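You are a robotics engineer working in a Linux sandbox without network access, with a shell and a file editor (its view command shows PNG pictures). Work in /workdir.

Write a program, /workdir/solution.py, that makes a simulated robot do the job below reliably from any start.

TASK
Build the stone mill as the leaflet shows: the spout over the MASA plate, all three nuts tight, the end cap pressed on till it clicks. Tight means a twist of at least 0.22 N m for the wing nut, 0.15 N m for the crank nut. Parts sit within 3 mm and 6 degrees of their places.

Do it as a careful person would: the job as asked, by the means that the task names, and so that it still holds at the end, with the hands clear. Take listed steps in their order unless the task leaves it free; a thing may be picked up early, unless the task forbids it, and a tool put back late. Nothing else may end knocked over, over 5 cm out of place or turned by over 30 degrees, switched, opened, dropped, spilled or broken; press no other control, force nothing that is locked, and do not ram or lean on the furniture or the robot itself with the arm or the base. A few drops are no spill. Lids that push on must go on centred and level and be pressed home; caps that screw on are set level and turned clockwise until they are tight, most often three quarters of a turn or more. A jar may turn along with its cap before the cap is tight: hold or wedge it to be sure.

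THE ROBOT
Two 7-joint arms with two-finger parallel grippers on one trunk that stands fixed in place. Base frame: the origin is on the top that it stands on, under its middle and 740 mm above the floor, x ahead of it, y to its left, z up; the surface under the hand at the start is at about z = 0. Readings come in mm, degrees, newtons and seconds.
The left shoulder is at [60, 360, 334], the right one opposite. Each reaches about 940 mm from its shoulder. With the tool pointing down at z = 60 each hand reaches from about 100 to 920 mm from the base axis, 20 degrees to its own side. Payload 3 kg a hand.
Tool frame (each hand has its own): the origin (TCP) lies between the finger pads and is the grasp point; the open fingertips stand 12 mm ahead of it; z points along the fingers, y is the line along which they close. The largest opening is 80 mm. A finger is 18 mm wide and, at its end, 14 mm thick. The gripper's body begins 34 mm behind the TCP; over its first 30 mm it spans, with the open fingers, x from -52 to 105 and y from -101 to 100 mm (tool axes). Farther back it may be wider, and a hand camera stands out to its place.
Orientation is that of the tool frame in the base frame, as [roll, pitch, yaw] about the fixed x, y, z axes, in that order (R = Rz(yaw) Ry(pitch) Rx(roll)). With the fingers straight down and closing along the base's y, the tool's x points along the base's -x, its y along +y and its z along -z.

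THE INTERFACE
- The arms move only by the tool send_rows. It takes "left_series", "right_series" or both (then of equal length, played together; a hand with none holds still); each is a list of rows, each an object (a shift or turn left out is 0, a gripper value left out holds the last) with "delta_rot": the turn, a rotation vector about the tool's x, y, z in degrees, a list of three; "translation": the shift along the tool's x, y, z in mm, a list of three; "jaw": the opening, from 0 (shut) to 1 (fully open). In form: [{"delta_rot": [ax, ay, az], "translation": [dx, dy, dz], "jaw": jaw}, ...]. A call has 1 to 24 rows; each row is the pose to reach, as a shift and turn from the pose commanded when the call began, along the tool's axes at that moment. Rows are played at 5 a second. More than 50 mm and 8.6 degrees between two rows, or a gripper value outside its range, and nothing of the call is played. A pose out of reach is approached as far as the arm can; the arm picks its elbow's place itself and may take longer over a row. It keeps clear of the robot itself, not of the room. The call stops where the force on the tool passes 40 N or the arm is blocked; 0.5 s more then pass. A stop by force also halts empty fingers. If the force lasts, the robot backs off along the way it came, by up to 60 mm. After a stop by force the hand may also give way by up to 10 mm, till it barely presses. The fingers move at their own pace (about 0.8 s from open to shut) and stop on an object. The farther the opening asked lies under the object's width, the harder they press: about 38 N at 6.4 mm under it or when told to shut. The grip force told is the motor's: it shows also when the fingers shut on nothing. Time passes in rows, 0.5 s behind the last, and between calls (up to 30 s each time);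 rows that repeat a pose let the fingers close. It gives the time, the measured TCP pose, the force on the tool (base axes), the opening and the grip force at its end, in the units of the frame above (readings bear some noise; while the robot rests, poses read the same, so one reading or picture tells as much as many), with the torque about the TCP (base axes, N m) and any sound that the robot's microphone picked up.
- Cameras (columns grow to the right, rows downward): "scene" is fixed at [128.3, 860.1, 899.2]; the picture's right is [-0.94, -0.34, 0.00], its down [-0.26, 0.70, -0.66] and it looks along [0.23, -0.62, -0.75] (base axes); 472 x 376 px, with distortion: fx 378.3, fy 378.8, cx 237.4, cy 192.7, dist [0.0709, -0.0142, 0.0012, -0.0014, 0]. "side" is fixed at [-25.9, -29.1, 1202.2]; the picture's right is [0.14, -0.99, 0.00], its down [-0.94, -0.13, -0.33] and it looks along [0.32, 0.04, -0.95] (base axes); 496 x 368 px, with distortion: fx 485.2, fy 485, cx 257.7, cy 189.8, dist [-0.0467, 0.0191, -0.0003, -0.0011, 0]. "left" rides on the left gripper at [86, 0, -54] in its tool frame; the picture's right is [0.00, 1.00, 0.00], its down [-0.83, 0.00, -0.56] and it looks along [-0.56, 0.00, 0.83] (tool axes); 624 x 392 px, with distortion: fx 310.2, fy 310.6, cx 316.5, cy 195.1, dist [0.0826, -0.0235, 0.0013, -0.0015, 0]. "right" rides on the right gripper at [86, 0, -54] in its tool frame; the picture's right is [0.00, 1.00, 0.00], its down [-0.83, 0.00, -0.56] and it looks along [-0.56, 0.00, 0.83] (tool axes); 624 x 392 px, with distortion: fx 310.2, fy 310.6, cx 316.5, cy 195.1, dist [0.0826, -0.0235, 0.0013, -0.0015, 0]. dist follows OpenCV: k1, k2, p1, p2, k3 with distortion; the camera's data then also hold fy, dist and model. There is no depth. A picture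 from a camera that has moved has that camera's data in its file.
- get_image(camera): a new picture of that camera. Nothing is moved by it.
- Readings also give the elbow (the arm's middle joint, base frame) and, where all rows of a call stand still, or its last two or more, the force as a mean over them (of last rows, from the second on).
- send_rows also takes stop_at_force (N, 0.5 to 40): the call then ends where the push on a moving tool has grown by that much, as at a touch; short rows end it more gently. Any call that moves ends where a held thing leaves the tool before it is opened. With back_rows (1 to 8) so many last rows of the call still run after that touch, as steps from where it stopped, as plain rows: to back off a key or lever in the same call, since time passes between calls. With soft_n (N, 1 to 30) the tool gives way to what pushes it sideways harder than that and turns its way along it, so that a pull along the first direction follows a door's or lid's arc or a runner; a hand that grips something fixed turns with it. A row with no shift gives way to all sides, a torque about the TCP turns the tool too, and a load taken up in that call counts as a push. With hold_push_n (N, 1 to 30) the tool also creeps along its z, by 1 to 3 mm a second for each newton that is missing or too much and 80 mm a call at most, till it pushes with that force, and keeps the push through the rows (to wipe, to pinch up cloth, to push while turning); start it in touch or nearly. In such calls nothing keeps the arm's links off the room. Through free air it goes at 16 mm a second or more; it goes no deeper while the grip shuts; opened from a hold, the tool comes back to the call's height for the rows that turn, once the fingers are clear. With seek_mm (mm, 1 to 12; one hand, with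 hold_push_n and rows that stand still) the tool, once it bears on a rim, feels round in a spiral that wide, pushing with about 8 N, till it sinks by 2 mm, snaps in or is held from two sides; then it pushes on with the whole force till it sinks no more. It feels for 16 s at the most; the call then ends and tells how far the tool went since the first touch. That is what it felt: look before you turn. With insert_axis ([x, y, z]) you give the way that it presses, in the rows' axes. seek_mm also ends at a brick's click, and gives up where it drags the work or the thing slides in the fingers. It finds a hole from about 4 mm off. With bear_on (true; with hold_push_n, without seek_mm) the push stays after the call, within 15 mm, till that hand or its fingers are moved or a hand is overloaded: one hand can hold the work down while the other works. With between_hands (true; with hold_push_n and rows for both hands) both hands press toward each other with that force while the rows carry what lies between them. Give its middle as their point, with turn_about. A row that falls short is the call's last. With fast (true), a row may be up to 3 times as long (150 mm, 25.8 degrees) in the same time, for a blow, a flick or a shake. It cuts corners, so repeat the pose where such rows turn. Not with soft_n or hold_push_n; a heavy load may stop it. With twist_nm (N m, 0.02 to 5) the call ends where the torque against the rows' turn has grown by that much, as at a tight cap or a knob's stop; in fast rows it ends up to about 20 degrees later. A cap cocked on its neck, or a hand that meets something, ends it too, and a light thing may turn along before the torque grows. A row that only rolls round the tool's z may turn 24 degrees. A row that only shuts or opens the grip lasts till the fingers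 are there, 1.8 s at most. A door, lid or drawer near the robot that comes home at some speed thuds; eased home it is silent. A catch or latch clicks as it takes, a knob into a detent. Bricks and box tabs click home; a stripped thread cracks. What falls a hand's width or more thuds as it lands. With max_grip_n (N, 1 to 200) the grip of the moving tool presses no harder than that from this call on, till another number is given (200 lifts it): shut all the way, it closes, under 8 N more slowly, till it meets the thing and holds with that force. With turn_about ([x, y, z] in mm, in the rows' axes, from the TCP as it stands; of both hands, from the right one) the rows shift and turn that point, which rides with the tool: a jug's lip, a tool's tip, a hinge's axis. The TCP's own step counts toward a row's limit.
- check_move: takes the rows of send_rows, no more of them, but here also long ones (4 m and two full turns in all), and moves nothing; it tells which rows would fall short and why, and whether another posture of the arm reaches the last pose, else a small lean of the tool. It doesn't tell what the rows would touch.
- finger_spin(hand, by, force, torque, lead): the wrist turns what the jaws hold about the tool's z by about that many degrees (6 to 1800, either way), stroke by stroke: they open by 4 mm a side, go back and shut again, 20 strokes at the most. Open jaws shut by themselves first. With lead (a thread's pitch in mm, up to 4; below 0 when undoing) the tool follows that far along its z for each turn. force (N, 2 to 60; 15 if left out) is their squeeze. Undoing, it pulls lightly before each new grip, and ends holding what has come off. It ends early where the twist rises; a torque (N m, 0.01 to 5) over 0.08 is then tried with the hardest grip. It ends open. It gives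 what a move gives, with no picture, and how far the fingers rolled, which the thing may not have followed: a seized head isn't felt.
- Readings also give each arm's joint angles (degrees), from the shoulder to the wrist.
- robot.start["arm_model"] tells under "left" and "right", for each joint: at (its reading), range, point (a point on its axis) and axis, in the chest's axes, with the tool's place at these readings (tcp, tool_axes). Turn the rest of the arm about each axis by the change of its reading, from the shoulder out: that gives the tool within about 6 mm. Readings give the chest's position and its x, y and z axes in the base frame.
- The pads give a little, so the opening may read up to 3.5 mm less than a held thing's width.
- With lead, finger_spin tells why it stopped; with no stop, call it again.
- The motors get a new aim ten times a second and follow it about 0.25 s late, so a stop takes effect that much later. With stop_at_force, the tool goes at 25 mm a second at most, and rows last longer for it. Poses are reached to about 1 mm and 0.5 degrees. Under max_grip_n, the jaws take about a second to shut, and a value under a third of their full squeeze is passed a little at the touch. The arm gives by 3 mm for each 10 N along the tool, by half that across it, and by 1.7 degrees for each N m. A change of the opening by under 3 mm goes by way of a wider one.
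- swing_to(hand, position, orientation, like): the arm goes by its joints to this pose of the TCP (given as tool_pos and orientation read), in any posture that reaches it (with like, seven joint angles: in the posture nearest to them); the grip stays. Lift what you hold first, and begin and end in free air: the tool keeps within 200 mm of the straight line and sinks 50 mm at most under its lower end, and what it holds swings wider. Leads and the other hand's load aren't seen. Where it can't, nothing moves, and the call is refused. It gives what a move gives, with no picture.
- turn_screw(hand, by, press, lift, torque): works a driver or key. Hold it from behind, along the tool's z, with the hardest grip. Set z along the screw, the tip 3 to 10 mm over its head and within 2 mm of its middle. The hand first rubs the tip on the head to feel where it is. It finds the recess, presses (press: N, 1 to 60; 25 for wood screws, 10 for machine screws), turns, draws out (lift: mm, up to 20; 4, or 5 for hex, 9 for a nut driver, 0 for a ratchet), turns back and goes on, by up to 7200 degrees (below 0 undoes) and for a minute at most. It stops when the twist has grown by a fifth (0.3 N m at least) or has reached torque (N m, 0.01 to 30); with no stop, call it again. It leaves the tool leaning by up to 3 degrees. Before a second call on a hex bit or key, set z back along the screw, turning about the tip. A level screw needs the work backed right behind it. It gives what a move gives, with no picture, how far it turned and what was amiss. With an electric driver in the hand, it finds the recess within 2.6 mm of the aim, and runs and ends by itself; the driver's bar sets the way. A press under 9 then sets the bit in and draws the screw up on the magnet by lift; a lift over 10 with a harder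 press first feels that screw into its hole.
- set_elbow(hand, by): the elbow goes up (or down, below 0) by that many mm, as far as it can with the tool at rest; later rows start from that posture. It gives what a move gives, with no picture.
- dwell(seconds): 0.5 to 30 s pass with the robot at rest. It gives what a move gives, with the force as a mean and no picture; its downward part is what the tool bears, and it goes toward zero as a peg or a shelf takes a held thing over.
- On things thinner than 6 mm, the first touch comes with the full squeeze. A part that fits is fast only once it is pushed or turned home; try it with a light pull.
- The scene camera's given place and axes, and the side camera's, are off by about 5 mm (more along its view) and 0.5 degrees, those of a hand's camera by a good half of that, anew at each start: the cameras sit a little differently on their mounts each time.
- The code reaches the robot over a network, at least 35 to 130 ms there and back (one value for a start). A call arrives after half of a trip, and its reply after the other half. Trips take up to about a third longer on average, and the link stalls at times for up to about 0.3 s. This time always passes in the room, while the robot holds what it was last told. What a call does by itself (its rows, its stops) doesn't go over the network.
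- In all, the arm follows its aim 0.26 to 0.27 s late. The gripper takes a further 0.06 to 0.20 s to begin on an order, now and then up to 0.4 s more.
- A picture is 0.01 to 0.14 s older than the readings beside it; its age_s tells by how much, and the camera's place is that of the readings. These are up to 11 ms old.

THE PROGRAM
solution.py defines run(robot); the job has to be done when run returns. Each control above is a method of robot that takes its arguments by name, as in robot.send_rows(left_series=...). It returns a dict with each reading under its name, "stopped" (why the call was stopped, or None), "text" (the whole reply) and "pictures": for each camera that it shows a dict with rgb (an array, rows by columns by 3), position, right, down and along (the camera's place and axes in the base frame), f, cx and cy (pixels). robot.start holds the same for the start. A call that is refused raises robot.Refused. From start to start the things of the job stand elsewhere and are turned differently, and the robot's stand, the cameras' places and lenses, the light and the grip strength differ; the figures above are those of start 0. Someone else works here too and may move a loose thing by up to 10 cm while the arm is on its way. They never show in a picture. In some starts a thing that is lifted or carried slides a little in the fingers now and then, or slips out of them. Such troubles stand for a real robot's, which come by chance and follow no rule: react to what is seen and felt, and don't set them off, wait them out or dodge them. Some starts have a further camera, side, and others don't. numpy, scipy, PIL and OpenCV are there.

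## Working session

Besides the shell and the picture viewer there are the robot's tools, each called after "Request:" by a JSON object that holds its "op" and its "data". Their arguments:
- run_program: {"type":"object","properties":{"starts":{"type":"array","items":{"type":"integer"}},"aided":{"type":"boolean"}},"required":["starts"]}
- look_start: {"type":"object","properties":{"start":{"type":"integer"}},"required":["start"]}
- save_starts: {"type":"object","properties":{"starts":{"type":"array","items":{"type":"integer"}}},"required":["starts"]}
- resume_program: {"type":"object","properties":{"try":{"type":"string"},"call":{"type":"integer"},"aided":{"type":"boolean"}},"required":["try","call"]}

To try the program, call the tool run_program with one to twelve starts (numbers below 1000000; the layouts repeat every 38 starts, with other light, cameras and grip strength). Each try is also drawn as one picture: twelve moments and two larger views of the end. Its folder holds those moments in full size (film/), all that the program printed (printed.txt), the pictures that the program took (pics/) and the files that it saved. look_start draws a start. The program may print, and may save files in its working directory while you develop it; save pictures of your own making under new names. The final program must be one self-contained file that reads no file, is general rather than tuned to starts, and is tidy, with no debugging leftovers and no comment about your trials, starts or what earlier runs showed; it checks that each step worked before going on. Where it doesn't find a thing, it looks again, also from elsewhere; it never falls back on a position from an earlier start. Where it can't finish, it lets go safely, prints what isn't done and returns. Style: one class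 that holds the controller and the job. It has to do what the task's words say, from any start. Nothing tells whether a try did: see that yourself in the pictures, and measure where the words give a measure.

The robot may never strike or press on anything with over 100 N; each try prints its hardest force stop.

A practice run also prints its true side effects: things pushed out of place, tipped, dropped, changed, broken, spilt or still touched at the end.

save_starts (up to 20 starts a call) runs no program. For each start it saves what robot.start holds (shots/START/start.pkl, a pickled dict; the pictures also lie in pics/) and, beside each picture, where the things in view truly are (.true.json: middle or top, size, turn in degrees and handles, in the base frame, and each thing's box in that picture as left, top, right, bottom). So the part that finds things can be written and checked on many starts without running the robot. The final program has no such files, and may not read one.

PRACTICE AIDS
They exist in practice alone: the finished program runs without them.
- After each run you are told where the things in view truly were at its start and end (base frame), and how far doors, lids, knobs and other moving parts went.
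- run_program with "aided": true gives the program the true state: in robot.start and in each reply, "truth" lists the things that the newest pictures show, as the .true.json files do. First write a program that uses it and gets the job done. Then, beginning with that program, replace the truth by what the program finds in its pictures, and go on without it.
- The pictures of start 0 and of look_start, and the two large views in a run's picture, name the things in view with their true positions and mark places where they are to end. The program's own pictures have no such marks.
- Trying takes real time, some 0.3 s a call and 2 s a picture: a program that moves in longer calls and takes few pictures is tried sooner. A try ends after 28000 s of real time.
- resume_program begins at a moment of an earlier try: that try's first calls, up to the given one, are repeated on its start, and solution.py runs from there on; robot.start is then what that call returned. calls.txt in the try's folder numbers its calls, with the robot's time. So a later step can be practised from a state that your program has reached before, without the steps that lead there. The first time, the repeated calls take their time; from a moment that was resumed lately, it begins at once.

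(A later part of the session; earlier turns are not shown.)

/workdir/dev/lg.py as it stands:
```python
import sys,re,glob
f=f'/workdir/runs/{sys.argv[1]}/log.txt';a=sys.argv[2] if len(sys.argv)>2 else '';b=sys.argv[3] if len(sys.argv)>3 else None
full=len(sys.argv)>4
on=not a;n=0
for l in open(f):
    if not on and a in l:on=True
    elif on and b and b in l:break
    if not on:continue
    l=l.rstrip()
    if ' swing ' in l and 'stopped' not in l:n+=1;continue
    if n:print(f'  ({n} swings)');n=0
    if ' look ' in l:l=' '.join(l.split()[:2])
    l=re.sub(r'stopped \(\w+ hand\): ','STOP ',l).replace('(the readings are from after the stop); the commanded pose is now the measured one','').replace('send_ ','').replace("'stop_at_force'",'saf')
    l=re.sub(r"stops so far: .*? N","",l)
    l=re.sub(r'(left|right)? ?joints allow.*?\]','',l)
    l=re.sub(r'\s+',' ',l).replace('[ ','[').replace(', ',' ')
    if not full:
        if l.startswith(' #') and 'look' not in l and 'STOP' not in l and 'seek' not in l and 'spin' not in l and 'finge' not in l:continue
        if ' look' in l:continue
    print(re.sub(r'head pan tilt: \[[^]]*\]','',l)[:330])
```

```bash
cd /workdir; python3 dev/lg.py 037_start72 "PART crank" "zzz" | cut -c1-230 | head -130; grep -n " mate\|lies at" runs/037_start72/log.txt | cut -c1-200 | head -40
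```

```text
PART crank
 plan crank left True 1.49 [0.0 0.0 15.0 0.0 -0.0 180.0]
  (6 swings)
 confirm [-1.74 -0.96 0.0 -0.0 -0.0 -0.26] 0.45
 confirm [0.37 0.12 0.75 0.0 -0.0 0.05] 0.38
 grasp [-1.74 -0.14 -0.23 -0.09 0.08 0.17] 0.58 23.1
  (6 swings)
 slid [0.01 0.01 0.03 -0.01 0.08 0.01] 0.59 0.58
 drift [-0.11 -0.07 0.21 -0.0 0.0 -0.0] 0.33
 mate [0.11 0.05 4.0 -0.0 0.01 13.87]
 slid [-0.01 -0.0 -0.0 -0.01 0.07 0.0] 0.57 0.58
 drift [0.28 -0.14 0.27 -0.0 -0.01 -0.0] 0.37
 mate [0.01 0.0 4.0 -0.0 0.0 13.41]
 felt 0 18.6 [0.0 0.0 0.0] [0.1 -0.2 1.1]
 felt 0 18.1 [0.0 0.0 0.0] [0.6 0.1 1.2]
 felt 1 17.9 [0.0 0.0 0.0] [-0.3 0.2 3.6]
 felt 2 17.79 [0.0 0.0 0.0] [1.2 -0.1 1.9]
 drift [0.25 -0.02 0.26 0.0 -0.01 -0.0] 0.39
 slid [0.0 0.01 0.02 -0.01 0.07 0.0] 0.58 0.58
 felt 3 17.9 [0.0 0.0 0.0] [0.8 -0.6 2.1]
 felt 4 18.3 [1.01 1.22 10.34] [-1.0 0.1 4.2]
 felt 5 18.2 [0.0 0.0 0.0] [-1.8 0.1 4.7]
 drift [0.51 0.01 0.25 0.0 -0.02 -0.01] 0.39
 slid [-0.01 -0.0 0.01 -0.02 0.08 -0.0] 0.58 0.58
 felt 6 18.32 [0.0 0.0 0.0] [-0.2 1.0 3.4]
 felt 7 18.23 [0.0 0.0 0.0] [0.7 1.9 4.8]
 felt 8 18.43 [-0.82 -0.16 4.3] [0.4 0.4 3.2]
 drift [0.02 -0.06 0.24 -0.0 -0.0 -0.0] 0.46
 slid [-0.02 -0.01 -0.01 -0.01 0.06 -0.02] 0.59 0.58
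 felt 9 18.3 [0.0 0.0 0.0] [0.4 -1.7 4.1]
 felt 10 18.2 [0.0 0.0 0.0] [0.6 -0.5 2.3]
 felt 11 18.21 [0.0 0.0 0.0] [-0.3 -0.6 4.3]
 drift [0.3 -0.06 0.27 -0.0 -0.01 -0.01] 0.4
 slid [0.01 0.01 0.02 -0.01 0.04 0.0] 0.56 0.58
 felt 12 18.15 [-0.83 -0.64 15.96] [0.1 -0.4 3.7]
 felt 13 18.25 [0.0 0.0 0.0] [0.1 -0.3 1.0]
 felt 14 18.05 [0.0 0.0 0.0] [1.8 1.5 4.8]
 drift [0.37 0.0 0.18 0.0 -0.01 -0.0] 0.38
 slid [-0.01 0.0 -0.01 -0.01 0.04 -0.02] 0.6 0.58
CHECKPOINT trouble3 611
 TROUBLE the crank would not go down
  (3 swings)
 slid [0.0 -0.0 0.01 0.0 0.06 -0.02] 0.61 0.58
 confirm [1.47 -0.02 -0.0 0.0 -0.0 -0.11] 0.51
 plan crank right True 0.26 [-30.0 0.0 13.0 0.0 -0.0 0.0]
  (8 swings)
 confirm [1.52 1.21 0.0 0.0 -0.0 -0.1] 0.51
 confirm [-0.13 0.01 0.22 0.0 -0.0 0.01] 0.18
 grasp [0.3 -0.01 0.77 0.22 -0.9 0.37] 0.72 15.9
  (3 swings)
 slid [0.05 -0.02 0.02 0.0 0.01 -0.04] 0.68 0.72
 drift [0.65 0.02 -0.08 0.01 -0.02 0.01] 0.71
 mate [-0.0 -0.0 4.0 0.0 -0.0 13.41]
 slid [0.02 -0.01 0.0 -0.0 0.02 0.0] 0.68 0.72
 drift [0.25 -0.04 0.02 0.01 -0.01 0.01] 0.72
 mate [-0.0 -0.0 4.0 0.0 -0.0 13.41]
 felt 0 18.25 [0.0 0.0 0.0] [1.0 0.0 0.7]
 felt 0 18.16 [0.0 0.0 0.0] [-0.6 1.0 4.1]
 felt 1 17.96 [0.0 0.0 0.0] [0.2 -0.1 2.9]
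 felt 2 17.9 [0.0 0.0 0.0] [-0.3 0.2 3.7]
 drift [0.51 -0.09 -0.04 0.01 -0.02 0.0] 0.7
 slid [0.01 -0.02 0.0 -0.02 0.01 -0.11] 0.59 0.72
 felt 3 18.07 [0.0 0.0 0.0] [0.2 -0.7 2.1]
 felt 4 18.22 [-0.52 1.11 10.29] [0.4 -0.6 4.2]
 felt 5 18.11 [0.0 0.0 0.0] [0.0 -0.4 5.3]
 drift [0.45 -0.3 -0.04 0.0 -0.01 0.01] 0.7
 slid [0.07 -0.0 0.08 0.03 -0.1 -0.03] 0.6 0.72
 felt 6 17.43 [0.0 0.0 0.0] [0.0 -0.4 4.3]
 felt 7 17.68 [0.0 0.0 0.0] [-0.3 -0.6 4.1]
 felt 8 16.78 [0.38 -0.03 -7.09] [0.5 -0.4 4.3]
 drift [0.56 -0.29 -0.13 0.0 -0.01 0.01] 0.66
 slid [0.07 -0.0 0.09 0.02 -0.14 0.01] 0.59 0.72
 felt 9 17.97 [0.0 0.0 0.0] [-1.3 -1.3 3.7]
 felt 10 17.87 [0.0 0.0 0.0] [-0.3 -0.6 5.5]
 felt 11 17.81 [0.0 0.0 0.0] [-0.7 0.1 5.1]
 drift [0.43 -0.17 -0.08 0.01 -0.01 0.01] 0.71
 slid [0.03 -0.0 0.09 0.01 -0.17 0.0] 0.57 0.72
 felt 12 17.44 [-0.46 2.34 -4.77] [-0.7 0.3 4.3]
 felt 13 17.24 [0.0 0.0 0.0] [0.0 -0.7 4.5]
 felt 14 16.79 [0.0 0.0 0.0] [-0.7 0.0 1.7]
 drift [0.48 -0.1 -0.19 0.01 -0.02 0.01] 0.71
 slid [-0.01 -0.01 0.06 0.0 -0.11 -0.06] 0.56 0.72
CHECKPOINT trouble4 669
 TROUBLE the crank would not go down
  (2 swings)
 slid [-0.04 0.01 0.14 0.01 -0.2 -0.05] 0.58 0.72
 confirm [0.36 0.23 0.0 0.0 -0.0 0.25] 0.52
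 plan crank right True 3.64 [-30.0 0.0 13.0 0.0 -0.0 0.0]
  (1 swings)
 confirm [-0.14 0.06 0.0 0.0 -0.0 -0.02] 0.5
 confirm [-0.11 0.01 0.14 0.0 -0.0 -0.02] 0.21
 grasp [-0.32 -0.07 0.2 -0.43 -1.24 -0.06] 0.69 15.6
  (3 swings)
 slid [0.4 0.04 2.16 0.91 -3.25 0.15] 0.67 0.69
 drift [0.15 -0.02 -0.05 0.0 -0.01 0.01] 0.7
 mate [-0.0 -0.0 4.0 0.0 -0.0 13.41]
 slid [-0.05 0.02 0.01 0.02 -0.0 -0.01] 0.67 0.69
 drift [0.49 -0.27 0.11 -0.0 -0.01 0.01] 0.68
 mate [-0.0 -0.0 4.0 0.0 -0.0 13.41]
 felt 0 18.05 [0.0 0.0 0.0] [0.0 -0.2 -0.4]
 felt 0 18.05 [0.0 0.0 0.0] [0.7 0.1 3.8]
 felt 1 18.1 [0.0 0.0 0.0] [0.2 1.6 1.4]
 felt 2 18.3 [0.0 0.0 0.0] [0.0 -0.4 3.0]
 drift [0.44 -0.35 -0.08 -0.0 -0.01 0.01] 0.69
 slid [0.05 -0.01 0.02 0.12 -0.04 -0.1] 0.61 0.69
 felt 3 18.1 [0.0 0.0 0.0] [-0.3 -0.7 4.5]
 felt 4 18.05 [0.26 0.59 -8.55] [-0.6 -0.7 3.7]
 felt 5 17.86 [0.0 0.0 0.0] [0.0 0.5 3.2]
 drift [0.51 -0.05 -0.03 0.0 -0.01 0.01] 0.68
 slid [0.09 -0.04 0.15 -0.01 -0.22 -0.19] 0.56 0.69
 felt 6 17.78 [0.0 0.0 0.0] [-0.2 -0.2 2.8]
 felt 7 17.98 [0.0 0.0 0.0] [-0.6 -0.4 4.7]
 felt 8 17.73 [0.81 -0.34 -13.26] [0.4 -0.3 2.7]
 drift [0.57 -0.33 -0.21 0.0 -0.02 0.01] 0.71
 slid [-0.0 0.02 0.3 0.25 -0.83 -0.07] 0.63 0.69
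 felt 9 18.12 [0.0 0.0 0.0] [-0.8 -0.3 3.3]
 felt 10 17.82 [0.0 0.0 0.0] [1.1 0.4 3.0]
 felt 11 17.73 [0.0 0.0 0.0] [-0.6 -0.8 3.1]
 drift [0.53 -0.22 -0.12 0.0 -0.01 0.01] 0.67
 slid [0.03 0.01 0.11 0.01 -0.17 -0.01] 0.56 0.69
 felt 12 17.85 [4.13 -3.03 8.43] [-1.4 3.1 4.0]
 felt 13 18.0 [-0.4 0.88 0.0] [-0.5 0.1 3.8]
 felt 14 17.59 [-0.4 0.88 0.0] [0.0 -0.6 1.2]
 drift [0.43 -0.44 -0.02 -0.0 -0.01 0.01] 0.69
 slid [0.01 0.01 0.08 0.01 -0.13 -0.02] 0.57 0.69
CHECKPOINT trouble5 719
 TROUBLE the crank would not go down
  (4 swings)
 slid [0.43 0.07 1.42 -0.16 -4.42 0.09] 0.74 0.69
 confirm [0.67 -0.03 0.0 0.0 -0.0 0.25] 0.6
138:    lies at [0.47, -0.75, 18.61, 0.33, 0.08, 0.23] [0.47, -0.75, 0.61, 0.33, 0.08, 0.23] 0.82
202:    lies at [0.01, -0.32, 21.43, 0.03, 0.08, 0.08] [0.01, -0.32, -0.07, 0.03, 0.08, 0.08] 0.87
262:    lies at [0.16, -0.11, 4.03, 0.07, 0.28, 10.06] [0.14, -0.13, 0.03, 0.09, 0.27, 0.06] 0.43
289:    mate [-0.0, -0.06, 4.0, 0.23, -0.05, 11.42]
294:    mate [-0.03, -0.02, 4.0, 0.22, -0.25, 12.3]
324:    lies at [-0.6, 0.66, 51.06, -0.15, -0.14, 102.12] [0.95, 0.19, -0.44, 0.09, 0.22, -0.18] 0.78
353:    mate [-0.01, -0.0, 4.0, 0.0, -0.05, 11.93]
358:    mate [-0.03, -0.01, 4.0, 0.01, -0.11, 11.76]
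455:    lies at [-0.21, 0.75, 65.99, -0.38, 0.31, 101.78] [0.77, -0.09, -0.01, 0.12, 0.42, 0.02] 0.42
483:    mate [-0.0, 0.05, 4.0, -0.35, 0.04, 12.76]
488:    mate [0.01, 0.04, 4.0, -0.3, 0.08, 13.45]
502:    lies at [-0.93, 0.84, 80.23, 0.12, 0.2, -14.94] [-0.37, 0.09, 0.73, 0.09, 0.21, 0.03] 0.66
528:    mate [-0.0, -0.0, 4.0, 0.0, -0.0, 13.45]
533:    mate [-0.0, -0.0, 4.0, 0.0, -0.0, 13.45]
550:    lies at [-0.33, -0.07, 139.82, -0.03, -0.1, -90.14] [0.07, -0.33, -0.18, 0.04, -0.08, -0.14] 0.8
579:    mate [0.03, 0.07, 4.0, -0.49, 0.3, 13.63]
584:    mate [0.02, 0.07, 4.0, -0.53, 0.23, 13.84]
602:    lies at [-0.28, 0.26, 140.07, -0.07, -0.1, -14.99] [-0.34, 0.18, 0.07, -0.06, -0.11, 0.01] 0.81
654:    mate [0.03, 0.03, 4.0, -0.0, 0.0, 13.81]
659:    mate [-0.01, -0.0, 4.0, 0.0, -0.0, 13.94]
711:    nut lies at [-0.18, 112.49, 151.83, 0.44, 0.31, 141.21] [np.float64(0.654747977034411), np.float64(0.3056451363101369), np.float64(0.19012630711169626)]
806:    mate [0.03, 0.02, 4.0, -0.0, 0.0, 14.15]
811:    mate [0.0, -0.0, 4.0, 0.0, 0.0, 14.12]
865:    nut lies at [0.82, -113.84, 151.95, -0.06, 0.07, -38.38] [np.float64(0.6270687687796505), np.float64(0.3007663045236953), np.float64(0.1650292421954937)]
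895:    mate [0.11, 0.05, 4.0, -0.0, 0.01, 13.87]
900:    mate [0.01, 0.0, 4.0, -0.0, 0.0, 13.41]
992:    mate [-0.0, -0.0, 4.0, 0.0, -0.0, 13.41]
997:    mate [-0.0, -0.0, 4.0, 0.0, -0.0, 13.41]
1082:    mate [-0.0, -0.0, 4.0, 0.0, -0.0, 13.41]
1087:    mate [-0.0, -0.0, 4.0, 0.0, -0.0, 13.41]
1220:    mate [0.0, -0.0, 4.0, 0.0, -0.0, 13.36]
1225:    mate [-0.01, -0.01, 4.0, 0.0, -0.0, 13.34]
```

```bash
cd /workdir; python3 dev/lg.py 037_start79 "CHECKPOINT survey" "zzz" | cut -c1-230 | head -100
```

```text
CHECKPOINT survey 68
BASE [384.4 379.8] 0.06716521616203436 745.3825850279314 [array([-1.2 0.2 4.8 0.1 0.  0.1]) array([-0.8 2.6 1.9 0.4 -0.2 0.2])]
 room spindle inf 7.14
PART spindle
  (8 swings)
 confirm [0.0 8.85 0.26 -1.67 0.0 -0.0] 0.14
 confirm [0.01 -0.18 0.15 0.1 -0.0 -0.0] 0.03
CHECKPOINT trouble1 80
 TROUBLE the spindle is not where it was
  (6 swings)
  (1 swings)
INSPECT spindle True 0.51 (array([282.1 396.4]) np.float64(29.6))
CHECKPOINT spindle_aside 91
 room feed worm 3.62 3.69
 room bush 0.18 0.26
 room first wing nut 4.9 2.72
 room crank 1.33 1.48
 room crank nut 2.24 2.34
PART trough
 plan trough left True 2.23 [76.91 13.56 17.5 -0.0 -0.0 -80.0]
  (4 swings)
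 confirm [-0.13 -1.12 0.0 -0.0 -0.0 0.01] 0.39
 confirm [-0.38 1.33 1.78 -0.0 0.0 -0.45] 0.39
 grasp [-0.45 0.55 0.93 0.07 0.07 0.46] 0.55 4.0
  (4 swings)
 slid [0.02 0.01 0.14 -0.31 0.09 -0.01] 0.59 0.55
 drift [-0.22 -0.36 0.1 -0.01 0.01 -0.0] 0.61
 slid [0.01 -0.02 0.01 -0.06 0.01 -0.02] 0.59 0.55
 drift [-0.15 -0.82 0.97 -0.01 0.02 -0.0] 0.54
 felt 0 13.32 [0.0 0.0 0.0] [0.3 0.9 2.2]
 felt 1 13.02 [0.0 0.0 0.0] [2.6 0.3 2.8]
 felt 2 9.15 [0.83 0.1 0.0] [0.6 1.0 1.6]
 felt 1 0.55 [0.83 0.1 0.0] [0.1 0.6 2.7]
 seated at [0.01 0.72 18.55 -0.11 -0.03 -0.2]
 drift [-0.43 -0.13 0.87 -0.03 0.01 -0.02] 0.74
 lies at [-0.07 0.07 18.69 -0.2 0.05 1.12] [-0.07 0.07 0.69 -0.2 0.05 1.12] 0.7
CHECKPOINT trough 118
PART bed stone
 plan bed stone left True 4.98 [-0.0 -35.5 28.11 18.82 -0.0 179.01]
  (3 swings)
 confirm [-0.92 -0.04 0.0 -0.0 0.0 -1.06] 0.47
 confirm [0.81 0.29 0.82 0.0 0.0 0.47] 0.76
 grasp [1.18 -0.12 0.09 0.06 -0.08 -0.02] 0.79 37.5
  (4 swings)
 slid [0.01 0.0 -0.05 -0.06 -0.02 0.03] 0.74 0.79
 drift [0.39 0.01 0.13 0.0 -0.01 -0.01] 0.78
 slid [-0.03 0.01 0.02 -0.04 -0.01 -0.04] 0.75 0.79
 drift [0.33 0.0 0.12 0.0 -0.01 -0.0] 0.78
 felt 0 9.93 [0.0 0.0 0.0] [0.2 -0.2 5.1]
 felt 1 6.23 [0.0 0.0 0.0] [-1.6 1.8 -0.3]
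 felt 0 1.52 [0.0 0.0 0.0] [-0.5 0.4 1.4]
 felt 0 1.46 [0.0 0.0 0.0] [-1.4 1.0 0.5]
 seated at [-0.12 -0.63 22.96 0.03 0.09 90.03]
 drift [-0.16 -0.21 0.92 -0.01 -0.0 -0.03] 0.59
 lies at [0.39 -0.59 21.91 -0.0 0.02 89.93] [-0.59 -0.39 0.41 0.01 0.01 -0.07] 0.76
CHECKPOINT bed stone 145
PART spindle
 clearing crank 2.46
  (6 swings)
 confirm [-1.32 -0.07 -0.0 0.0 -0.0 0.13] 0.46
 confirm [0.13 0.01 0.35 0.0 -0.0 -0.01] 0.48
 grasp [-0.8 0.14 -0.07 -0.23 -0.15 -0.51] 0.56 22.7
  (3 swings)
 slid [0.26 -0.04 -0.59 0.13 1.51 0.17] 0.66 0.56
 confirm [0.48 -0.07 -0.0 0.0 -0.0 0.08] 0.45
CHECKPOINT trouble2 167
 TROUBLE no hand can take hold of the spindle
 clearing feed worm 3.92
  (7 swings)
 confirm [2.65 -0.15 -0.0 0.0 0.0 1.33] 0.33
 confirm [0.01 -0.3 0.17 0.0 0.0 0.29] 0.34
 grasp [-0.4 0.01 1.14 0.89 -0.01 -0.68] 0.57 25.6
  (4 swings)
 slid [-0.02 0.0 0.04 -0.01 0.1 -0.05] 0.56 0.57
 confirm [-1.0 -0.44 -0.0 -0.0 0.0 0.47] 0.36
CHECKPOINT trouble3 192
 TROUBLE no hand can take hold of the spindle
 clearing crank nut 3.86
  (7 swings)
 confirm [0.04 0.74 0.0 -0.0 -0.0 0.13] 0.67
 confirm [-0.05 -0.0 0.02 -0.0 0.0 0.0] 0.45
 grasp [-1.16 -0.05 1.75 -0.02 -0.03 -0.08] 0.62 24.8
  (5 swings)
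 slid [0.01 -0.01 0.02 -0.01 0.0 0.01] 0.57 0.62
 confirm [-0.19 -0.07 0.0 -0.0 0.0 -0.03] 0.69
CHECKPOINT trouble4 218
 TROUBLE no hand can take hold of the spindle
CHECKPOINT trouble5 219
 TROUBLE no hand can take hold of the spindle
```

```bash
cd /workdir; python3 dev/lg.py 037_start72 "PART feed worm" "PART hopper" full | cut -c1-250 | tail -62; grep -n "passed its limit" runs/037_start7[27]/log.txt | cut -c1-400
```

```text
 felt 3 56.98 [-0.71 -0.02 -17.49] [-0.8 0.4 2.2]
 #262 472.7 l n2 [2.2 1. -2.1][-0.8 -0. 0.9] -> [385.5 81.4 173.1] [180.0 -43.8 154.1] F[0.6 -1.0 -0.4] M[0.02 -0.02 -0.02] o26.3 g22.2 
 #263 474.7 l n7 [-0. 0. -0.][0. 0. -0.] {'hold_push_n': 4 'insert_axis': [-0.6929785012038789 -0.0018692524930242153 0.7209558258065072]} -> [385.1 80.4 170.2] [-179.9 -43.9 154.1] F[-1.4 0.0 3.3] M[0.0 0.04 0.04] o26.3 g21.2 
 felt 4 56.98 [-0.44 0.92 -18.7] [-1.4 0.0 4.5]
 #264 475.7 l n2 [1.6 -0.8 -2.6][0. 0. -0.] -> [385.5 79.8 171.7] [179.9 -43.8 154.2] F[0.3 0.1 -0.5] M[0.02 0.01 0.0] o26.3 g21.9 
 #265 477.8 l n7 [-0. 0. -0.][0. 0. -0.] {'hold_push_n': 4 'insert_axis': [-0.6929784652260713 -0.0018694048333634447 0.7209558599931677]} -> [384.9 79.8 170.1] [180.0 -43.9 154.1] F[-1.3 -0.1 3.5] M[0.04 0.07 0.03] o26.3 g22.3 
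 felt 5 56.88 [-0.25 -0.07 -18.69] [-1.3 -0.1 4.7]
#266 look
 drift [0.2 0.11 0.97 0.01 0.03 0.03] 0.7
 slid [-0.01 0.01 0.01 0.0 0.01 -0.0] 0.55 0.58
 #267 483.5 l n24 [0.4 -0.1 0.4][0.8 -0. -0.8] {'hold_push_n': 4 'insert_axis': [-0.6929784652260714 -0.0018694048333634755 0.7209558599931675]} -> [384.7 80.4 160.5] [179.9 -43.9 155.2] F[0.8 -0.8 0.3] M[0.02 0.02 -0.01] o26.2 g22.4 
 felt 6 47.32 [-0.71 -0.02 -17.49] [0.8 -0.8 1.5]
 #268 488.1 l n20 [-0. 0. -0.][-0. -0. 0.] {'hold_push_n': 4 'insert_axis': [-0.6925953555010304 -0.001969142119672544 0.7213236416600483]} -> [384.7 80.8 137.4] [-179.5 -43.7 155.0] F[1.0 2.7 1.8] M[-0.25 0.04 0.09] o26.2 g22.4 
 felt 0 24.22 [-0.71 -0.02 -17.49] [1.0 2.7 3.0]
 #269 492.0 l n16 [0. 0.9 0. ][-0. -0. 0.] {'hold_push_n': 4 'insert_axis': [-0.6925953555010304 -0.001969142119672544 0.7213236416600483]} -> [385.9 82.3 132.2] [-179.6 -43.7 155.0] F[2.6 6.2 2.1] M[-0.32 0.08 0.15] o26.2 g21.8 
 felt 0 19.02 [-0.41 0.8 -17.49] [2.6 6.2 3.3]
 #270 493.0 l n2 [2.1 1.2 -2.2][0. 0. -0.] -> [385.6 82.1 134.2] [179.9 -43.9 155.2] F[-0.8 -0.1 -0.3] M[-0.01 0.03 0.0] o26.2 g21.8 
 #271 495.0 l n7 [-0. 0. -0.][-0. 0. -0.] {'hold_push_n': 4 'insert_axis': [-0.6925952574946599 -0.0019692780093673256 0.7213237353921106]} -> [386.1 82.7 128.6] [-179.6 -43.8 155.0] F[1.3 1.0 1.6] M[-0.21 0.04 0.07] o26.2 g22.0 
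 felt 1 15.42 [0.13 1.89 -17.47] [1.3 1.0 2.8]
 #272 496.0 l n2 [2.5 0.5 -1.8][-0.3 -0. 0.3] -> [385.6 83.0 131.8] [-179.9 -43.8 155.0] F[0.0 -2.5 -0.8] M[-0.11 0.01 0.01] o26.2 g22.3 
 #273 498.0 l n7 [-0. 0. -0.][0. 0. -0.] {'hold_push_n': 4 'insert_axis': [-0.6925972346439936 -0.0019665160053218794 0.721321844517614]} -> [385.2 83.2 128.4] [-179.7 -43.8 154.9] F[0.8 -2.1 0.4] M[-0.16 0.01 -0.02] o26.2 g22.0 
 felt 1 15.22 [-0.14 2.56 -17.92] [0.8 -2.1 1.6]
 #274 499.2 l n3 [1.1 0.7 -3.1][5.6 0. -5.8] -> [385.7 83.1 131.0] [-179.8 -44.0 162.7] F[-0.3 -2.6 -0.4] M[-0.24 0.09 -0.07] o26.2 g21.9 
 #275 501.2 l n7 [-0. 0. -0.][0. -0. 0.] {'hold_push_n': 4 'insert_axis': [-0.692559816633669 -0.0020122947530631908 0.7213576443444442]} -> [385.6 82.8 128.4] [-179.8 -43.9 162.6] F[-1.3 -2.0 2.8] M[-0.17 0.13 -0.08] o26.2 g21.9 
 felt 2 15.22 [1.37 2.72 -9.88] [-1.3 -2.0 4.0]
#276 look
 drift [0.22 0.41 0.85 0.02 0.01 0.02] 0.73
 slid [0.1 0.06 0.14 0.01 -0.04 0.0] 0.52 0.58
 #277 506.4 l n21 [0.5 -1.3 0.5][-5.2 0. 5.4] {'hold_push_n': 4 'insert_axis': [-0.6925598166336688 -0.002012294753063176 0.7213576443444442]} -> [379.4 83.1 122.3] [-178.7 -41.9 149.2] F[-15.8 5.9 4.6] M[-1.19 -0.94 -2.54] o26.2 g21.7 
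 felt 3 9.27 [0.13 1.89 -17.47] [-15.8 5.9 5.8]
 #278 507.4 l n2 [0.7 1. -3.5][0.7 2. -2.3] -> [379.3 83.6 125.3] [-179.4 -43.1 150.2] F[-20.6 9.7 6.2] M[-1.65 -1.41 -3.45] o26.2 g22.3 
 #279 509.4 l n7 [-0. 0. -0.][-0. 0. 0.] {'hold_push_n': 4 'insert_axis': [-0.6932023312004314 -0.00197146852376515 0.7207403425160457]} -> [379.3 83.6 125.7] [-179.6 -43.2 150.4] F[-21.4 8.3 6.7] M[-1.55 -1.32 -3.47] o26.2 g21.7 
 felt 1 12.63 [-2.8 3.28 -20.56] [-21.4 8.3 7.9]
 #280 510.6 l n3 [5.7 -0.5 1.3][-8.2 -0. 8.6] -> [382.9 83.5 129.5] [179.1 -45.9 146.3] F[1.1 -2.3 -1.1] M[-0.22 0.06 0.01] o26.2 g21.5 
 #281 512.6 l n7 [4.1 -2.1 4.2][-3.3 -2.1 4.1] {'hold_push_n': 4 'insert_axis': [-0.7181262977631888 -0.01093092311743199 0.6958269435576182]} -> [379.8 83.2 127.0] [179.1 -43.8 141.2] F[7.8 -4.9 1.8] M[0.03 -0.04 0.07] o26.2 g21.8 
 felt 2 13.92 [-7.49 5.06 -32.42] [7.8 -4.9 3.0]
#282 look
 drift [0.14 0.21 0.93 0.02 -0.0 0.02] 0.76
 slid [0.08 -0.01 0.14 0.01 -0.03 0.0] 0.45 0.58
 #283 514.4 l n4 [-2. -0.5 -1.9][13. 0.1 -13.6] -> [379.6 82.8 126.4] [179.8 -43.8 159.2] F[3.9 -4.1 2.0] M[-0.15 -0.01 -0.03] o26.2 g22.7 
 #284 517.2 l n21 [-0.2 0.6 -0.2][-2.7 -0. 2.8] {'hold_push_n': 4 'insert_axis': [-0.6934935212240912 -0.0029811211778588025 0.720456694699087]} -> [382.5 85.0 121.2] [-179.3 -43.6 154.0] F[-0.3 1.8 -0.5] M[-0.08 0.02 -0.01] o26.2 g21.8 stopped in ro
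 felt 3 8.15 [-5.18 3.52 -17.47] [-0.3 1.8 0.7]
 #285 519.0 l n6 [1.7 -2.8 1.6][0. 0.3 -1. ] {'hold_push_n': 4 'insert_axis': [-0.6896195437356698 0.008847208236043902 0.7241178162455572]} -> [381.1 85.0 121.2] [-179.3 -43.4 154.9] F[2.9 6.8 3.8] M[-0.77 -0.06 -0.09] o26.2 g22.1 
 felt 0 8.15 [-5.18 3.52 -17.47] [2.9 6.8 5.0]
 #286 520.1 l n2 [2.2 1.4 -2.1][-0.3 -0. 0.3] -> [381.3 85.4 122.2] [-179.6 -44.1 154.7] F[2.6 0.4 -2.4] M[-0.36 0.06 0.04] o26.2 g21.9 
 #287 522.1 l n7 [-0. 0. -0.][0. -0. -0.] {'hold_push_n': 4 'insert_axis': [-0.6935502316147495 -0.0029529625972781557 0.7204022183745868]} -> [381.6 85.3 120.7] [-179.2 -43.9 154.5] F[2.1 0.2 1.6] M[-0.19 -0.02 0.11] o26.2 g22.3 
 felt 1 7.65 [-4.71 4.79 -17.9] [2.1 0.2 2.8]
 #288 523.1 l n2 [2.7 0.3 -1.5][0.6 0. -0.6] -> [380.7 85.5 121.2] [-179.8 -44.0 155.5] F[4.9 -0.5 -4.2] M[-0.43 0.01 -0.07] o26.2 g22.2 
 #289 525.1 l n7 [-0. 0. -0.][-0. -0. 0.] {'hold_push_n': 4 'insert_axis': [-0.6935399192132193 -0.0029585848288795594 0.7204121231861184]} -> [381.0 85.3 119.4] [-179.7 -43.8 155.8] F[4.5 1.2 3.0] M[-1.35 0.16 0.4] o26.2 g21.5 
 felt 2 6.35 [-5.39 5.45 -17.1] [4.5 1.2 4.2]
#290 look
 drift [0.16 0.19 0.86 0.01 -0.0 0.03] 0.8
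 slid [-1.37 0.04 -0.21 0.0 0.19 -0.0] 0.51 0.58
 #291 528.1 l n21 [-0.5 0.5 -0.5][-0.2 -0.2 0.2] {'hold_push_n': 4 'insert_axis': [-0.6935399192132192 -0.002958584828879555 0.7204121231861185]} -> [381.8 84.6 118.1] [-179.1 -43.5 156.1] F[0.2 -1.7 1.7] M[-0.04 0.01 0.0] o26.2 g21.8 stopped in row 
 felt 3 4.3 [-3.41 5.32 -17.47] [0.2 -1.7 2.9]
 seated at [-1.77 3.74 72.8 -0.65 0.66 85.68]
 #292 529.1 l n1 [0. 0. 0.][0. 0. 0.] -> [381.6 84.6 118.1] [-179.1 -43.6 156.1] F[0.4 -0.5 0.0] M[0.03 -0.03 -0.01] o36.2 g0.0 
 #293 532.4 l n13 [97.6 -1.8 -102.5][0. 0.1 -0. ] -> [381.2 83.6 259.9] [-179.5 -43.8 156.4] F[-0.4 0.6 0.6] M[0.0 -0.02 0.0] o36.2 g0.0 
#294 look
 drift [0.27 0.7 0.87 0.02 0.02 0.01] 0.71
 lies at [-0.21 0.75 65.99 -0.38 0.31 101.78] [0.77 -0.09 -0.01 0.12 0.42 0.02] 0.42
CHECKPOINT feed worm 294
runs/037_start72/log.txt:224:  #158 281.0 send_ l n4 [ 1.4 -0.   6.1][ 0.1  0.  -0. ] {'stop_at_force': 5} -> [252.5, -10.5, 14.0] [179.9, 12.0, -91.8] F[0.5, 0.7, 0.6] M[-0.01, -0.02, 0.02] o22.5 g0.1 stopped in row 4 (left hand): the force on the tool passed its limit at 40 N (the readings are from after the stop); the commanded pose is now the measured one stops so far: 1, the hardest at 40 N s
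runs/037_start72/log.txt:435:  #284 517.2 send_ l n21 [-0.2  0.6 -0.2][-2.7 -0.   2.8] {'hold_push_n': 4, 'insert_axis': [-0.6934935212240912, -0.0029811211778588025, 0.720456694699087]} -> [382.5, 85.0, 121.2] [-179.3, -43.6, 154.0] F[-0.3, 1.8, -0.5] M[-0.08, 0.02, -0.01] o26.2 g21.8 stopped in row 12 (left hand): the force on the tool passed its limit at 40 N (the readings are from after the st
runs/037_start72/log.txt:448:  #291 528.1 send_ l n21 [-0.5  0.5 -0.5][-0.2 -0.2  0.2] {'hold_push_n': 4, 'insert_axis': [-0.6935399192132192, -0.002958584828879555, 0.7204121231861185]} -> [381.8, 84.6, 118.1] [-179.1, -43.5, 156.1] F[0.2, -1.7, 1.7] M[-0.04, 0.01, 0.0] o26.2 g21.8 stopped in row 11 (left hand): the force on the tool passed its limit at 40 N (the readings are from after the stop)
runs/037_start77/log.txt:540:  #353 617.8 send_ l n1 [0. 0. 0.][0. 0. 0.]  -> [334.4, 31.0, 164.4] [-180.0, 0.0, 164.9] F[0.2, -0.7, 0.1] M[-0.06, -0.01, 0.01] o39.2 g0.1 stopped in row 1 (left hand): the force on the tool passed its limit at 40 N (the readings are from after the stop); the commanded pose is now the measured one stops so far: 1, the hardest at 40 N stopped in row 1 (left hand): th
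```

```bash
cd /workdir; python3 dev/lg.py 037_start72 "PART feed worm" "PART hopper" full | cut -c1-250 | head -48; python3 dev/lg.py 037_start72 "PART runner" "PART feed" | cut -c1-250; sed -n 530,545p runs/037_start77/log.txt | cut -c1-330;  sed -n 218,228p runs/037_start72/log.txt | cut -c1-330; cd dev; python3 ov.py 037_start72 "251:feed worm" "266:feed worm" "276:feed worm" "290:feed worm" s=400 c=4
```

```text
PART feed worm
 plan feed worm left True 5.29 [0.0 0.0 44.88 41.94 29.37 -103.8]
 #219 389.3 l n1 [0. 0. 0.][0. 0. 0.] -> [261.9 793.2 468.1] [-179.9 -0.1 -140.7] F[0.4 0.3 0.2] M[-0.01 0.0 0.01] o35.6 g0.1 
  (7 swings)
#227 look
 confirm [-0.53 -0.35 -0.0 -0.0 -0.0 -0.3] 0.38
 #228 409.2 l n13 [-40.6 -0.1 40.2][-0.2 0. 0.2] {saf: 6} -> [501.6 -55.0 50.7] [180.0 -43.9 64.7] F[0.1 -0.7 0.0] M[-0.02 -0.01 0.02] o35.6 g0.1 
#229 look
 confirm [0.06 -0.07 -0.42 -0.0 0.0 -0.07] 0.33
 #230 410.9 l n4 [-4.9 0.2 5.3][-0.1 -0.1 0. ] {saf: 5} -> [502.0 -53.6 43.1] [-179.9 -44.0 64.7] F[0.5 -0.1 0.2] M[-0.03 0.0 -0.02] o35.6 g0.2 
 #231 412.1 l n1 [0. 0. 0.][0. 0. 0.] -> [502.4 -54.3 43.1] [-180.0 -44.0 64.7] F[1.1 -0.2 0.0] M[0.04 -0.03 0.0] o26.3 g21.9 
#232 look
 grasp [-0.32 0.04 -0.77 -0.71 0.05 0.73] 0.58 26.3
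 #233 414.1 l n6 [43.7 -0. -45.4][0. 0. 0.] -> [501.5 -55.1 106.9] [-179.9 -44.0 64.7] F[-0.3 0.2 -1.2] M[-0.01 0.05 -0.01] o26.3 g22.1 
  (4 swings)
#238 look
 slid [-0.06 0.0 -0.03 -0.0 -0.01 0.0] 0.54 0.58
 drift [0.21 0.83 0.82 0.03 0.04 0.02] 0.71
 mate [-0.01 -0.0 4.0 0.0 -0.05 11.93]
 #239 422.8 l n1 [-4.4 0.4 4.6][0.8 0.1 -0.3] -> [384.9 79.8 249.2] [-179.6 -43.6 172.8] F[0.9 0.5 -0.1] M[0.0 0.0 -0.04] o26.3 g22.0 
#240 look
 slid [-0.03 -0.0 0.01 0.01 -0.01 0.02] 0.53 0.58
 drift [0.23 0.44 1.07 0.01 0.04 0.04] 0.72
 mate [-0.03 -0.01 4.0 0.01 -0.11 11.76]
 #241 424.1 l n1 [-4.6 -0.2 5.1][-0.3 -0.1 0.1] {saf: 8} -> [383.9 78.8 240.9] [179.9 -44.0 172.8] F[-0.3 -0.4 0.6] M[0.02 0.0 -0.01] o26.3 g21.9 
 #242 428.7 l n20 [-0. -0. -0.][-0. -0. -0.] {'hold_push_n': 4 'insert_axis': [-0.6925356895021061 -0.0006160544223292009 0.7213833510989782]} -> [384.0 79.2 217.0] [-180.0 -43.9 172.8] F[-0.5 0.1 0.1] M[-0.03 0.0 0.02] o26.3 g22.1 
 felt 0 103.88 [0.0 0.0 0.0] [-0.5 0.1 1.3]
 #243 433.4 l n20 [-0. 0. -0.][-0. 0. 0.] {'hold_push_n': 4 'insert_axis': [-0.6925356895021055 -0.000616054422329178 0.7213833510989784]} -> [384.7 78.4 206.6] [179.9 -43.9 172.8] F[0.1 0.6 3.6] M[0.0 0.01 0.01] o26.3 g22.4 
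 felt 0 93.48 [0.0 0.0 0.0] [0.1 0.6 4.8]
 #244 434.4 l n2 [1.4 -0.3 -2.8][2.4 0. -2.5] -> [385.0 78.5 208.0] [180.0 -43.9 176.2] F[0.1 -0.1 -0.2] M[0.0 0.01 -0.02] o26.3 g22.3 
 #245 436.4 l n7 [-0. 0. -0.][-0. 0. 0.] {'hold_push_n': 4 'insert_axis': [-0.6925439350120433 -0.0005783304327682778 0.7213754664610834]} -> [385.5 78.4 206.8] [179.9 -43.9 176.2] F[-0.4 1.0 3.8] M[0.05 0.01 -0.01] o26.3 g21.7 
 felt 1 93.68 [0.86 -0.38 3.52] [-0.4 1.0 5.0]
 #246 437.4 l n2 [2.6 -0.4 -1.6][2.8 0. -2.9] -> [385.1 78.8 208.5] [179.9 -43.9 -179.4] F[0.0 -0.6 -1.1] M[0.03 0.02 0.01] o26.3 g21.6 
 #247 439.4 l n7 [-0. 0. -0.][0. -0. 0.] {'hold_push_n': 4 'insert_axis': [-0.6925553425928151 -0.0005363062749327803 0.7213645471061964]} -> [385.0 78.9 206.7] [179.8 -43.9 -179.4] F[-0.1 -0.5 2.7] M[0.03 0.02 0.03] o26.3 g21.7 
 felt 2 93.58 [0.07 -0.67 7.54] [-0.1 -0.5 3.9]
#248 look
 drift [0.17 0.37 1.04 0.0 0.04 0.05] 0.73
 slid [-0.02 -0.01 0.04 0.01 0.03 0.03] 0.52 0.58
 #249 444.6 l n21 [-0. 0.7 -0. ][-5.3 0. 5.3] {'hold_push_n': 4 'insert_axis': [-0.6925553425928151 -0.0005363062749327765 0.7213645471061965]} -> [384.7 79.6 206.6] [179.6 -43.7 172.7] F[0.4 -0.7 3.6] M[0.03 0.0 -0.02] o26.3 g22.2 
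 felt 3 93.57 [0.0 0.0 0.0] [0.4 -0.7 4.8]
 #250 445.6 l n2 [1.9 -0.3 -2.3][2.5 0. -2.6] -> [385.1 79.0 208.3] [179.9 -44.1 176.4] F[-0.5 0.0 -0.3] M[-0.02 -0.01 -0.01] o26.3 g21.8 
 #251 447.6 l n7 [-0. 0. -0.][-0. -0. 0.] {'hold_push_n': 4 'insert_axis': [-0.6928013399515439 -0.002110926833629672 0.7211254033448332]} -> [385.4 79.6 206.7] [179.9 -44.1 176.4] F[0.5 0.3 3.1] M[0.02 0.01 0.0] o26.3 g22.6 
 felt 4 93.66 [0.15 -0.27 3.6] [0.5 0.3 4.3]
 #252 449.2 l n5 [2.7 0.5 -1.6][-14.6 -0. 15.2] -> [384.2 79.9 208.6] [180.0 -43.8 155.3] F[0.4 0.2 -0.1] M[-0.03 0.0 -0.03] o26.3 g22.0 
 #253 451.2 l n7 [-0. 0. -0.][-0. -0. 0.] {'hold_push_n': 4 'insert_axis': [-0.6930115986371503 -0.0019634313235810884 0.7209237609427359]} -> [383.9 79.9 200.1] [180.0 -43.8 155.4] F[0.7 0.3 -0.4] M[0.01 -0.01 0.0] o26.3 g22.2 
 felt 5 87.07 [-0.71 -0.02 -17.49] [0.7 0.3 0.8]
 #254 455.9 l n20 [-0. 0. -0.][0. 0. 0.] {'hold_push_n': 4 'insert_axis': [-0.69301159863715 -0.0019634313235810706 0.7209237609427359]} -> [383.5 80.4 176.3] [180.0 -43.8 155.4] F[-0.4 1.2 -0.3] M[-0.01 0.02 -0.01] o26.3 g22.5 
 felt 0 63.27 [-0.71 -0.02 -17.49] [-0.4 1.2 0.9]
PART runner stone
 plan runner stone right True 2.28 [0.0 0.0 43.94 36.46 30.6 -94.99]
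  (6 swings)
 confirm [0.74 -0.49 -0.0 -0.0 -0.0 -1.87] 0.67
 confirm [-0.04 0.22 0.02 0.0 0.0 0.83] 0.58
 grasp [0.33 0.01 0.44 -0.29 -0.13 0.32] 0.69 51.8
  (3 swings)
 slid [-0.06 -0.02 0.13 -0.0 -0.08 0.05] 0.72 0.69
 drift [1.45 -1.45 -0.14 -0.06 -0.05 0.02] 0.69
 mate [-0.0 -0.06 4.0 0.23 -0.05 11.42]
 slid [-0.01 -0.0 0.05 -0.04 -0.04 0.04] 0.73 0.69
 drift [1.77 -1.41 -0.28 -0.05 -0.06 0.01] 0.72
 mate [-0.03 -0.02 4.0 0.22 -0.25 12.3]
 felt 0 109.65 [0.0 0.0 0.0] [-0.2 -0.2 0.9]
 felt 0 101.25 [0.0 0.0 0.0] [0.8 0.2 2.7]
 felt 1 101.25 [-0.14 -0.45 -2.74] [-0.3 0.0 3.9]
 felt 2 101.35 [0.43 0.43 -0.85] [0.0 -1.0 3.2]
 drift [1.26 -1.36 -0.13 -0.05 -0.08 0.0] 0.71
 slid [0.01 -0.01 -0.03 -0.02 -0.02 0.03] 0.74 0.69
 felt 3 81.51 [0.0 0.0 0.0] [0.3 -0.4 0.7]
 felt 0 53.01 [0.0 0.0 0.0] [-0.1 -0.2 0.4]
 felt 0 25.41 [0.0 0.0 0.0] [0.5 -0.4 1.2]
 felt 0 2.91 [0.0 0.0 0.0] [-0.4 -0.3 0.4]
 felt 0 -1.89 [0.0 0.0 0.0] [0.3 -0.6 0.9]
 seated at [-1.09 1.14 56.61 0.04 -0.35 102.16]
 drift [1.97 -1.38 -0.15 -0.06 -0.1 0.03] 0.72
 lies at [-0.6 0.66 51.06 -0.15 -0.14 102.12] [0.95 0.19 -0.44 0.09 0.22 -0.18] 0.78
CHECKPOINT runner stone 218
  #348 607.6 send_ l n20 [-0.  0. -0.][ 0.  0. -0.] {'hold_push_n': 4, 'insert_axis': [-0.0005666728879597402, -0.0014720961796869667, 0.9999987559065642]} -> [334.4, 29.9, 190.4] [-179.9, -0.1, 164.9] F[0.1, 0.1, -0.4] M[0.01, -0.02, 0.02] o26.0 g41.6  
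    felt 0 26.06 [0.0, 0.0, 0.0] [0.1, 0.1, 0.2]
  #349 612.0 send_ l n19 [-0.   0.1  0. ][-0. -0.  0.] {'hold_push_n': 4, 'insert_axis': [-0.0005666728879597454, -0.0014720961796870341, 0.9999987559065638]} -> [334.4, 30.2, 177.5] [-180.0, -0.1, 164.9] F[-0.2, 0.3, 2.8] M[0.07, 0.04, -0.05] o26.0 g41.8  
    felt 0 13.16 [0.0, 0.0, 0.0] [-0.2, 0.3, 3.4]
  #350 613.0 send_ l n2 [-0.2 -0.  -3. ][-0.  0. -0.]  -> [334.3, 30.3, 179.3] [-180.0, -0.1, 164.9] F[-1.0, 0.1, -0.1] M[0.01, 0.03, 0.0] o26.0 g41.4  
  #351 615.0 send_ l n7 [-0.1  0.2  0. ][-0. -0.  0.] {'hold_push_n': 4, 'insert_axis': [-0.0005666728879597454, -0.0014720961796870341, 0.9999987559065637]} -> [334.5, 30.1, 169.9] [-180.0, -0.1, 164.9] F[0.2, 1.0, 0.0] M[-0.01, -0.02, -0.01] o26.0 g41.8  
    felt 1 5.56 [-0.06, -0.4, 0.0] [0.2, 1.0, 0.6]
  #352 616.8 send_ l n6 [ 0. -0.  0.][-0. -0.  0.] {'hold_push_n': 4, 'insert_axis': [-0.0005666728879597454, -0.0014720961796870341, 0.9999987559065638]} -> [334.9, 29.7, 165.5] [-180.0, 0.0, 165.0] F[-0.9, 0.4, 3.0] M[0.06, -0.06, 0.03] o26.0 g42.3  
    felt 0 1.16 [-0.06, -0.4, 0.0] [-0.9, 0.4, 3.6]
    seated at [-0.55, -1.01, 141.16, -0.09, 0.03, 44.92]
  #353 617.8 send_ l n1 [0. 0. 0.][0. 0. 0.]  -> [334.4, 31.0, 164.4] [-180.0, 0.0, 164.9] F[0.2, -0.7, 0.1] M[-0.06, -0.01, 0.01] o39.2 g0.1 stopped in row 1 (left hand): the force on the tool passed its limit at 40 N (the readings are from after the stop); the commanded pose is now the measured one stops so far: 1, the hardest
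  #354 618.6 send_ l n1 [0. 0. 0.][0. 0. 0.]  -> [334.4, 30.9, 164.7] [-180.0, 0.0, 165.0] F[0.8, 1.0, -0.5] M[-0.01, 0.01, 0.01] o39.2 g0.0  stops so far: 1, the hardest at 40 N
  #355 620.8 send_ l n8 [ -0.1  -0.1 -70.3][-0.  -0.  -0.1]  -> [335.6, 30.7, 235.2] [-180.0, 0.0, 165.0] F[0.4, -0.4, 0.4] M[0.01, -0.03, 0.05] o39.2 g0.1  stops so far: 1, the hardest at 40 N
  #356 look left bush-check_seat
    drift [-1.24, -0.23, -0.11, -0.02, 0.02, 0.03] 0.51
    lies at [-0.38, -0.52, 140.11, 0.13, -0.11, 45.0] [-0.64, -0.1, 0.11, 0.07, -0.15, 0.0] 0.73
  #154 275.8 swing l like[  19.7   18.7   40.6  143.6  -31.7   36.9 -184. ] q[  18.1   19.3   42.1  143.3  -32.4   37.4 -183.5] -> [254.2, -12.1, 74.4] [179.8, 12.0, -91.8] F[0.5, 0.2, -0.1] M[-0.03, -0.02, 0.01] o22.5 g0.2  
  #155 look left spindle-come_down
    confirm [-0.0, -1.97, -1.71, -0.03, 0.0, 0.0] 0.58
  #156 279.1 send_ l n12 [10.1  1.8 53.3][-0.1 -0.  -0. ] {'stop_at_force': 6} -> [252.0, -10.5, 20.2] [179.9, 12.0, -91.8] F[0.1, 0.3, 0.1] M[0.02, 0.03, 0.0] o22.5 g0.0  
  #157 look left spindle-come_down
    confirm [-0.5, 0.1, 0.25, 0.0, -0.0, 0.0] 0.53
  #158 281.0 send_ l n4 [ 1.4 -0.   6.1][ 0.1  0.  -0. ] {'stop_at_force': 5} -> [252.5, -10.5, 14.0] [179.9, 12.0, -91.8] F[0.5, 0.7, 0.6] M[-0.01, -0.02, 0.02] o22.5 g0.1 stopped in row 4 (left hand): the force on the tool passed its limit at 40 N (the readings are from after the stop); the commanded pose is now the measured o
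  #159 282.1 send_ l n1 [0. 0. 0.][0. 0. 0.]  -> [252.5, -10.4, 14.0] [179.9, 12.0, -91.8] F[0.1, -0.8, -0.3] M[-0.05, 0.01, 0.0] o11.8 g22.0  stops so far: 1, the hardest at 40 N
  #160 look left spindle-pick
    grasp [0.23, 0.1, -0.34, 0.07, -0.02, 0.09] 0.59 11.8
  #161 284.1 send_ l n6 [-12.4   0.  -58.7][-0.  0.  0.]  -> [252.9, -11.0, 74.3] [179.9, 12.0, -91.8] F[0.7, -0.7, -1.9] M[-0.01, 0.0, -0.03] o11.8 g22.4  stops so far: 1, the hardest at 40 NTraceback (most recent call last):
  File "/workdir/dev/ov.py", line 22, in <module>
    n,*names=a.split(':');ims.append(show(V(run,int(n)),names,size,full))
                                          ~^^^^^^^^^^^^
  File "/workdir/dev/ov.py", line 16, in V
    def V(run,n):return loadv(glob.glob(f'/workdir/runs/{run}/v{n:03d}_*.pkl')[0])
                              ~~~~~~~~~~~~~~~~~~~~~~~~~~~~~~~~~~~~~~~~~~~~~~~~^^^
IndexError: list index out of range
```

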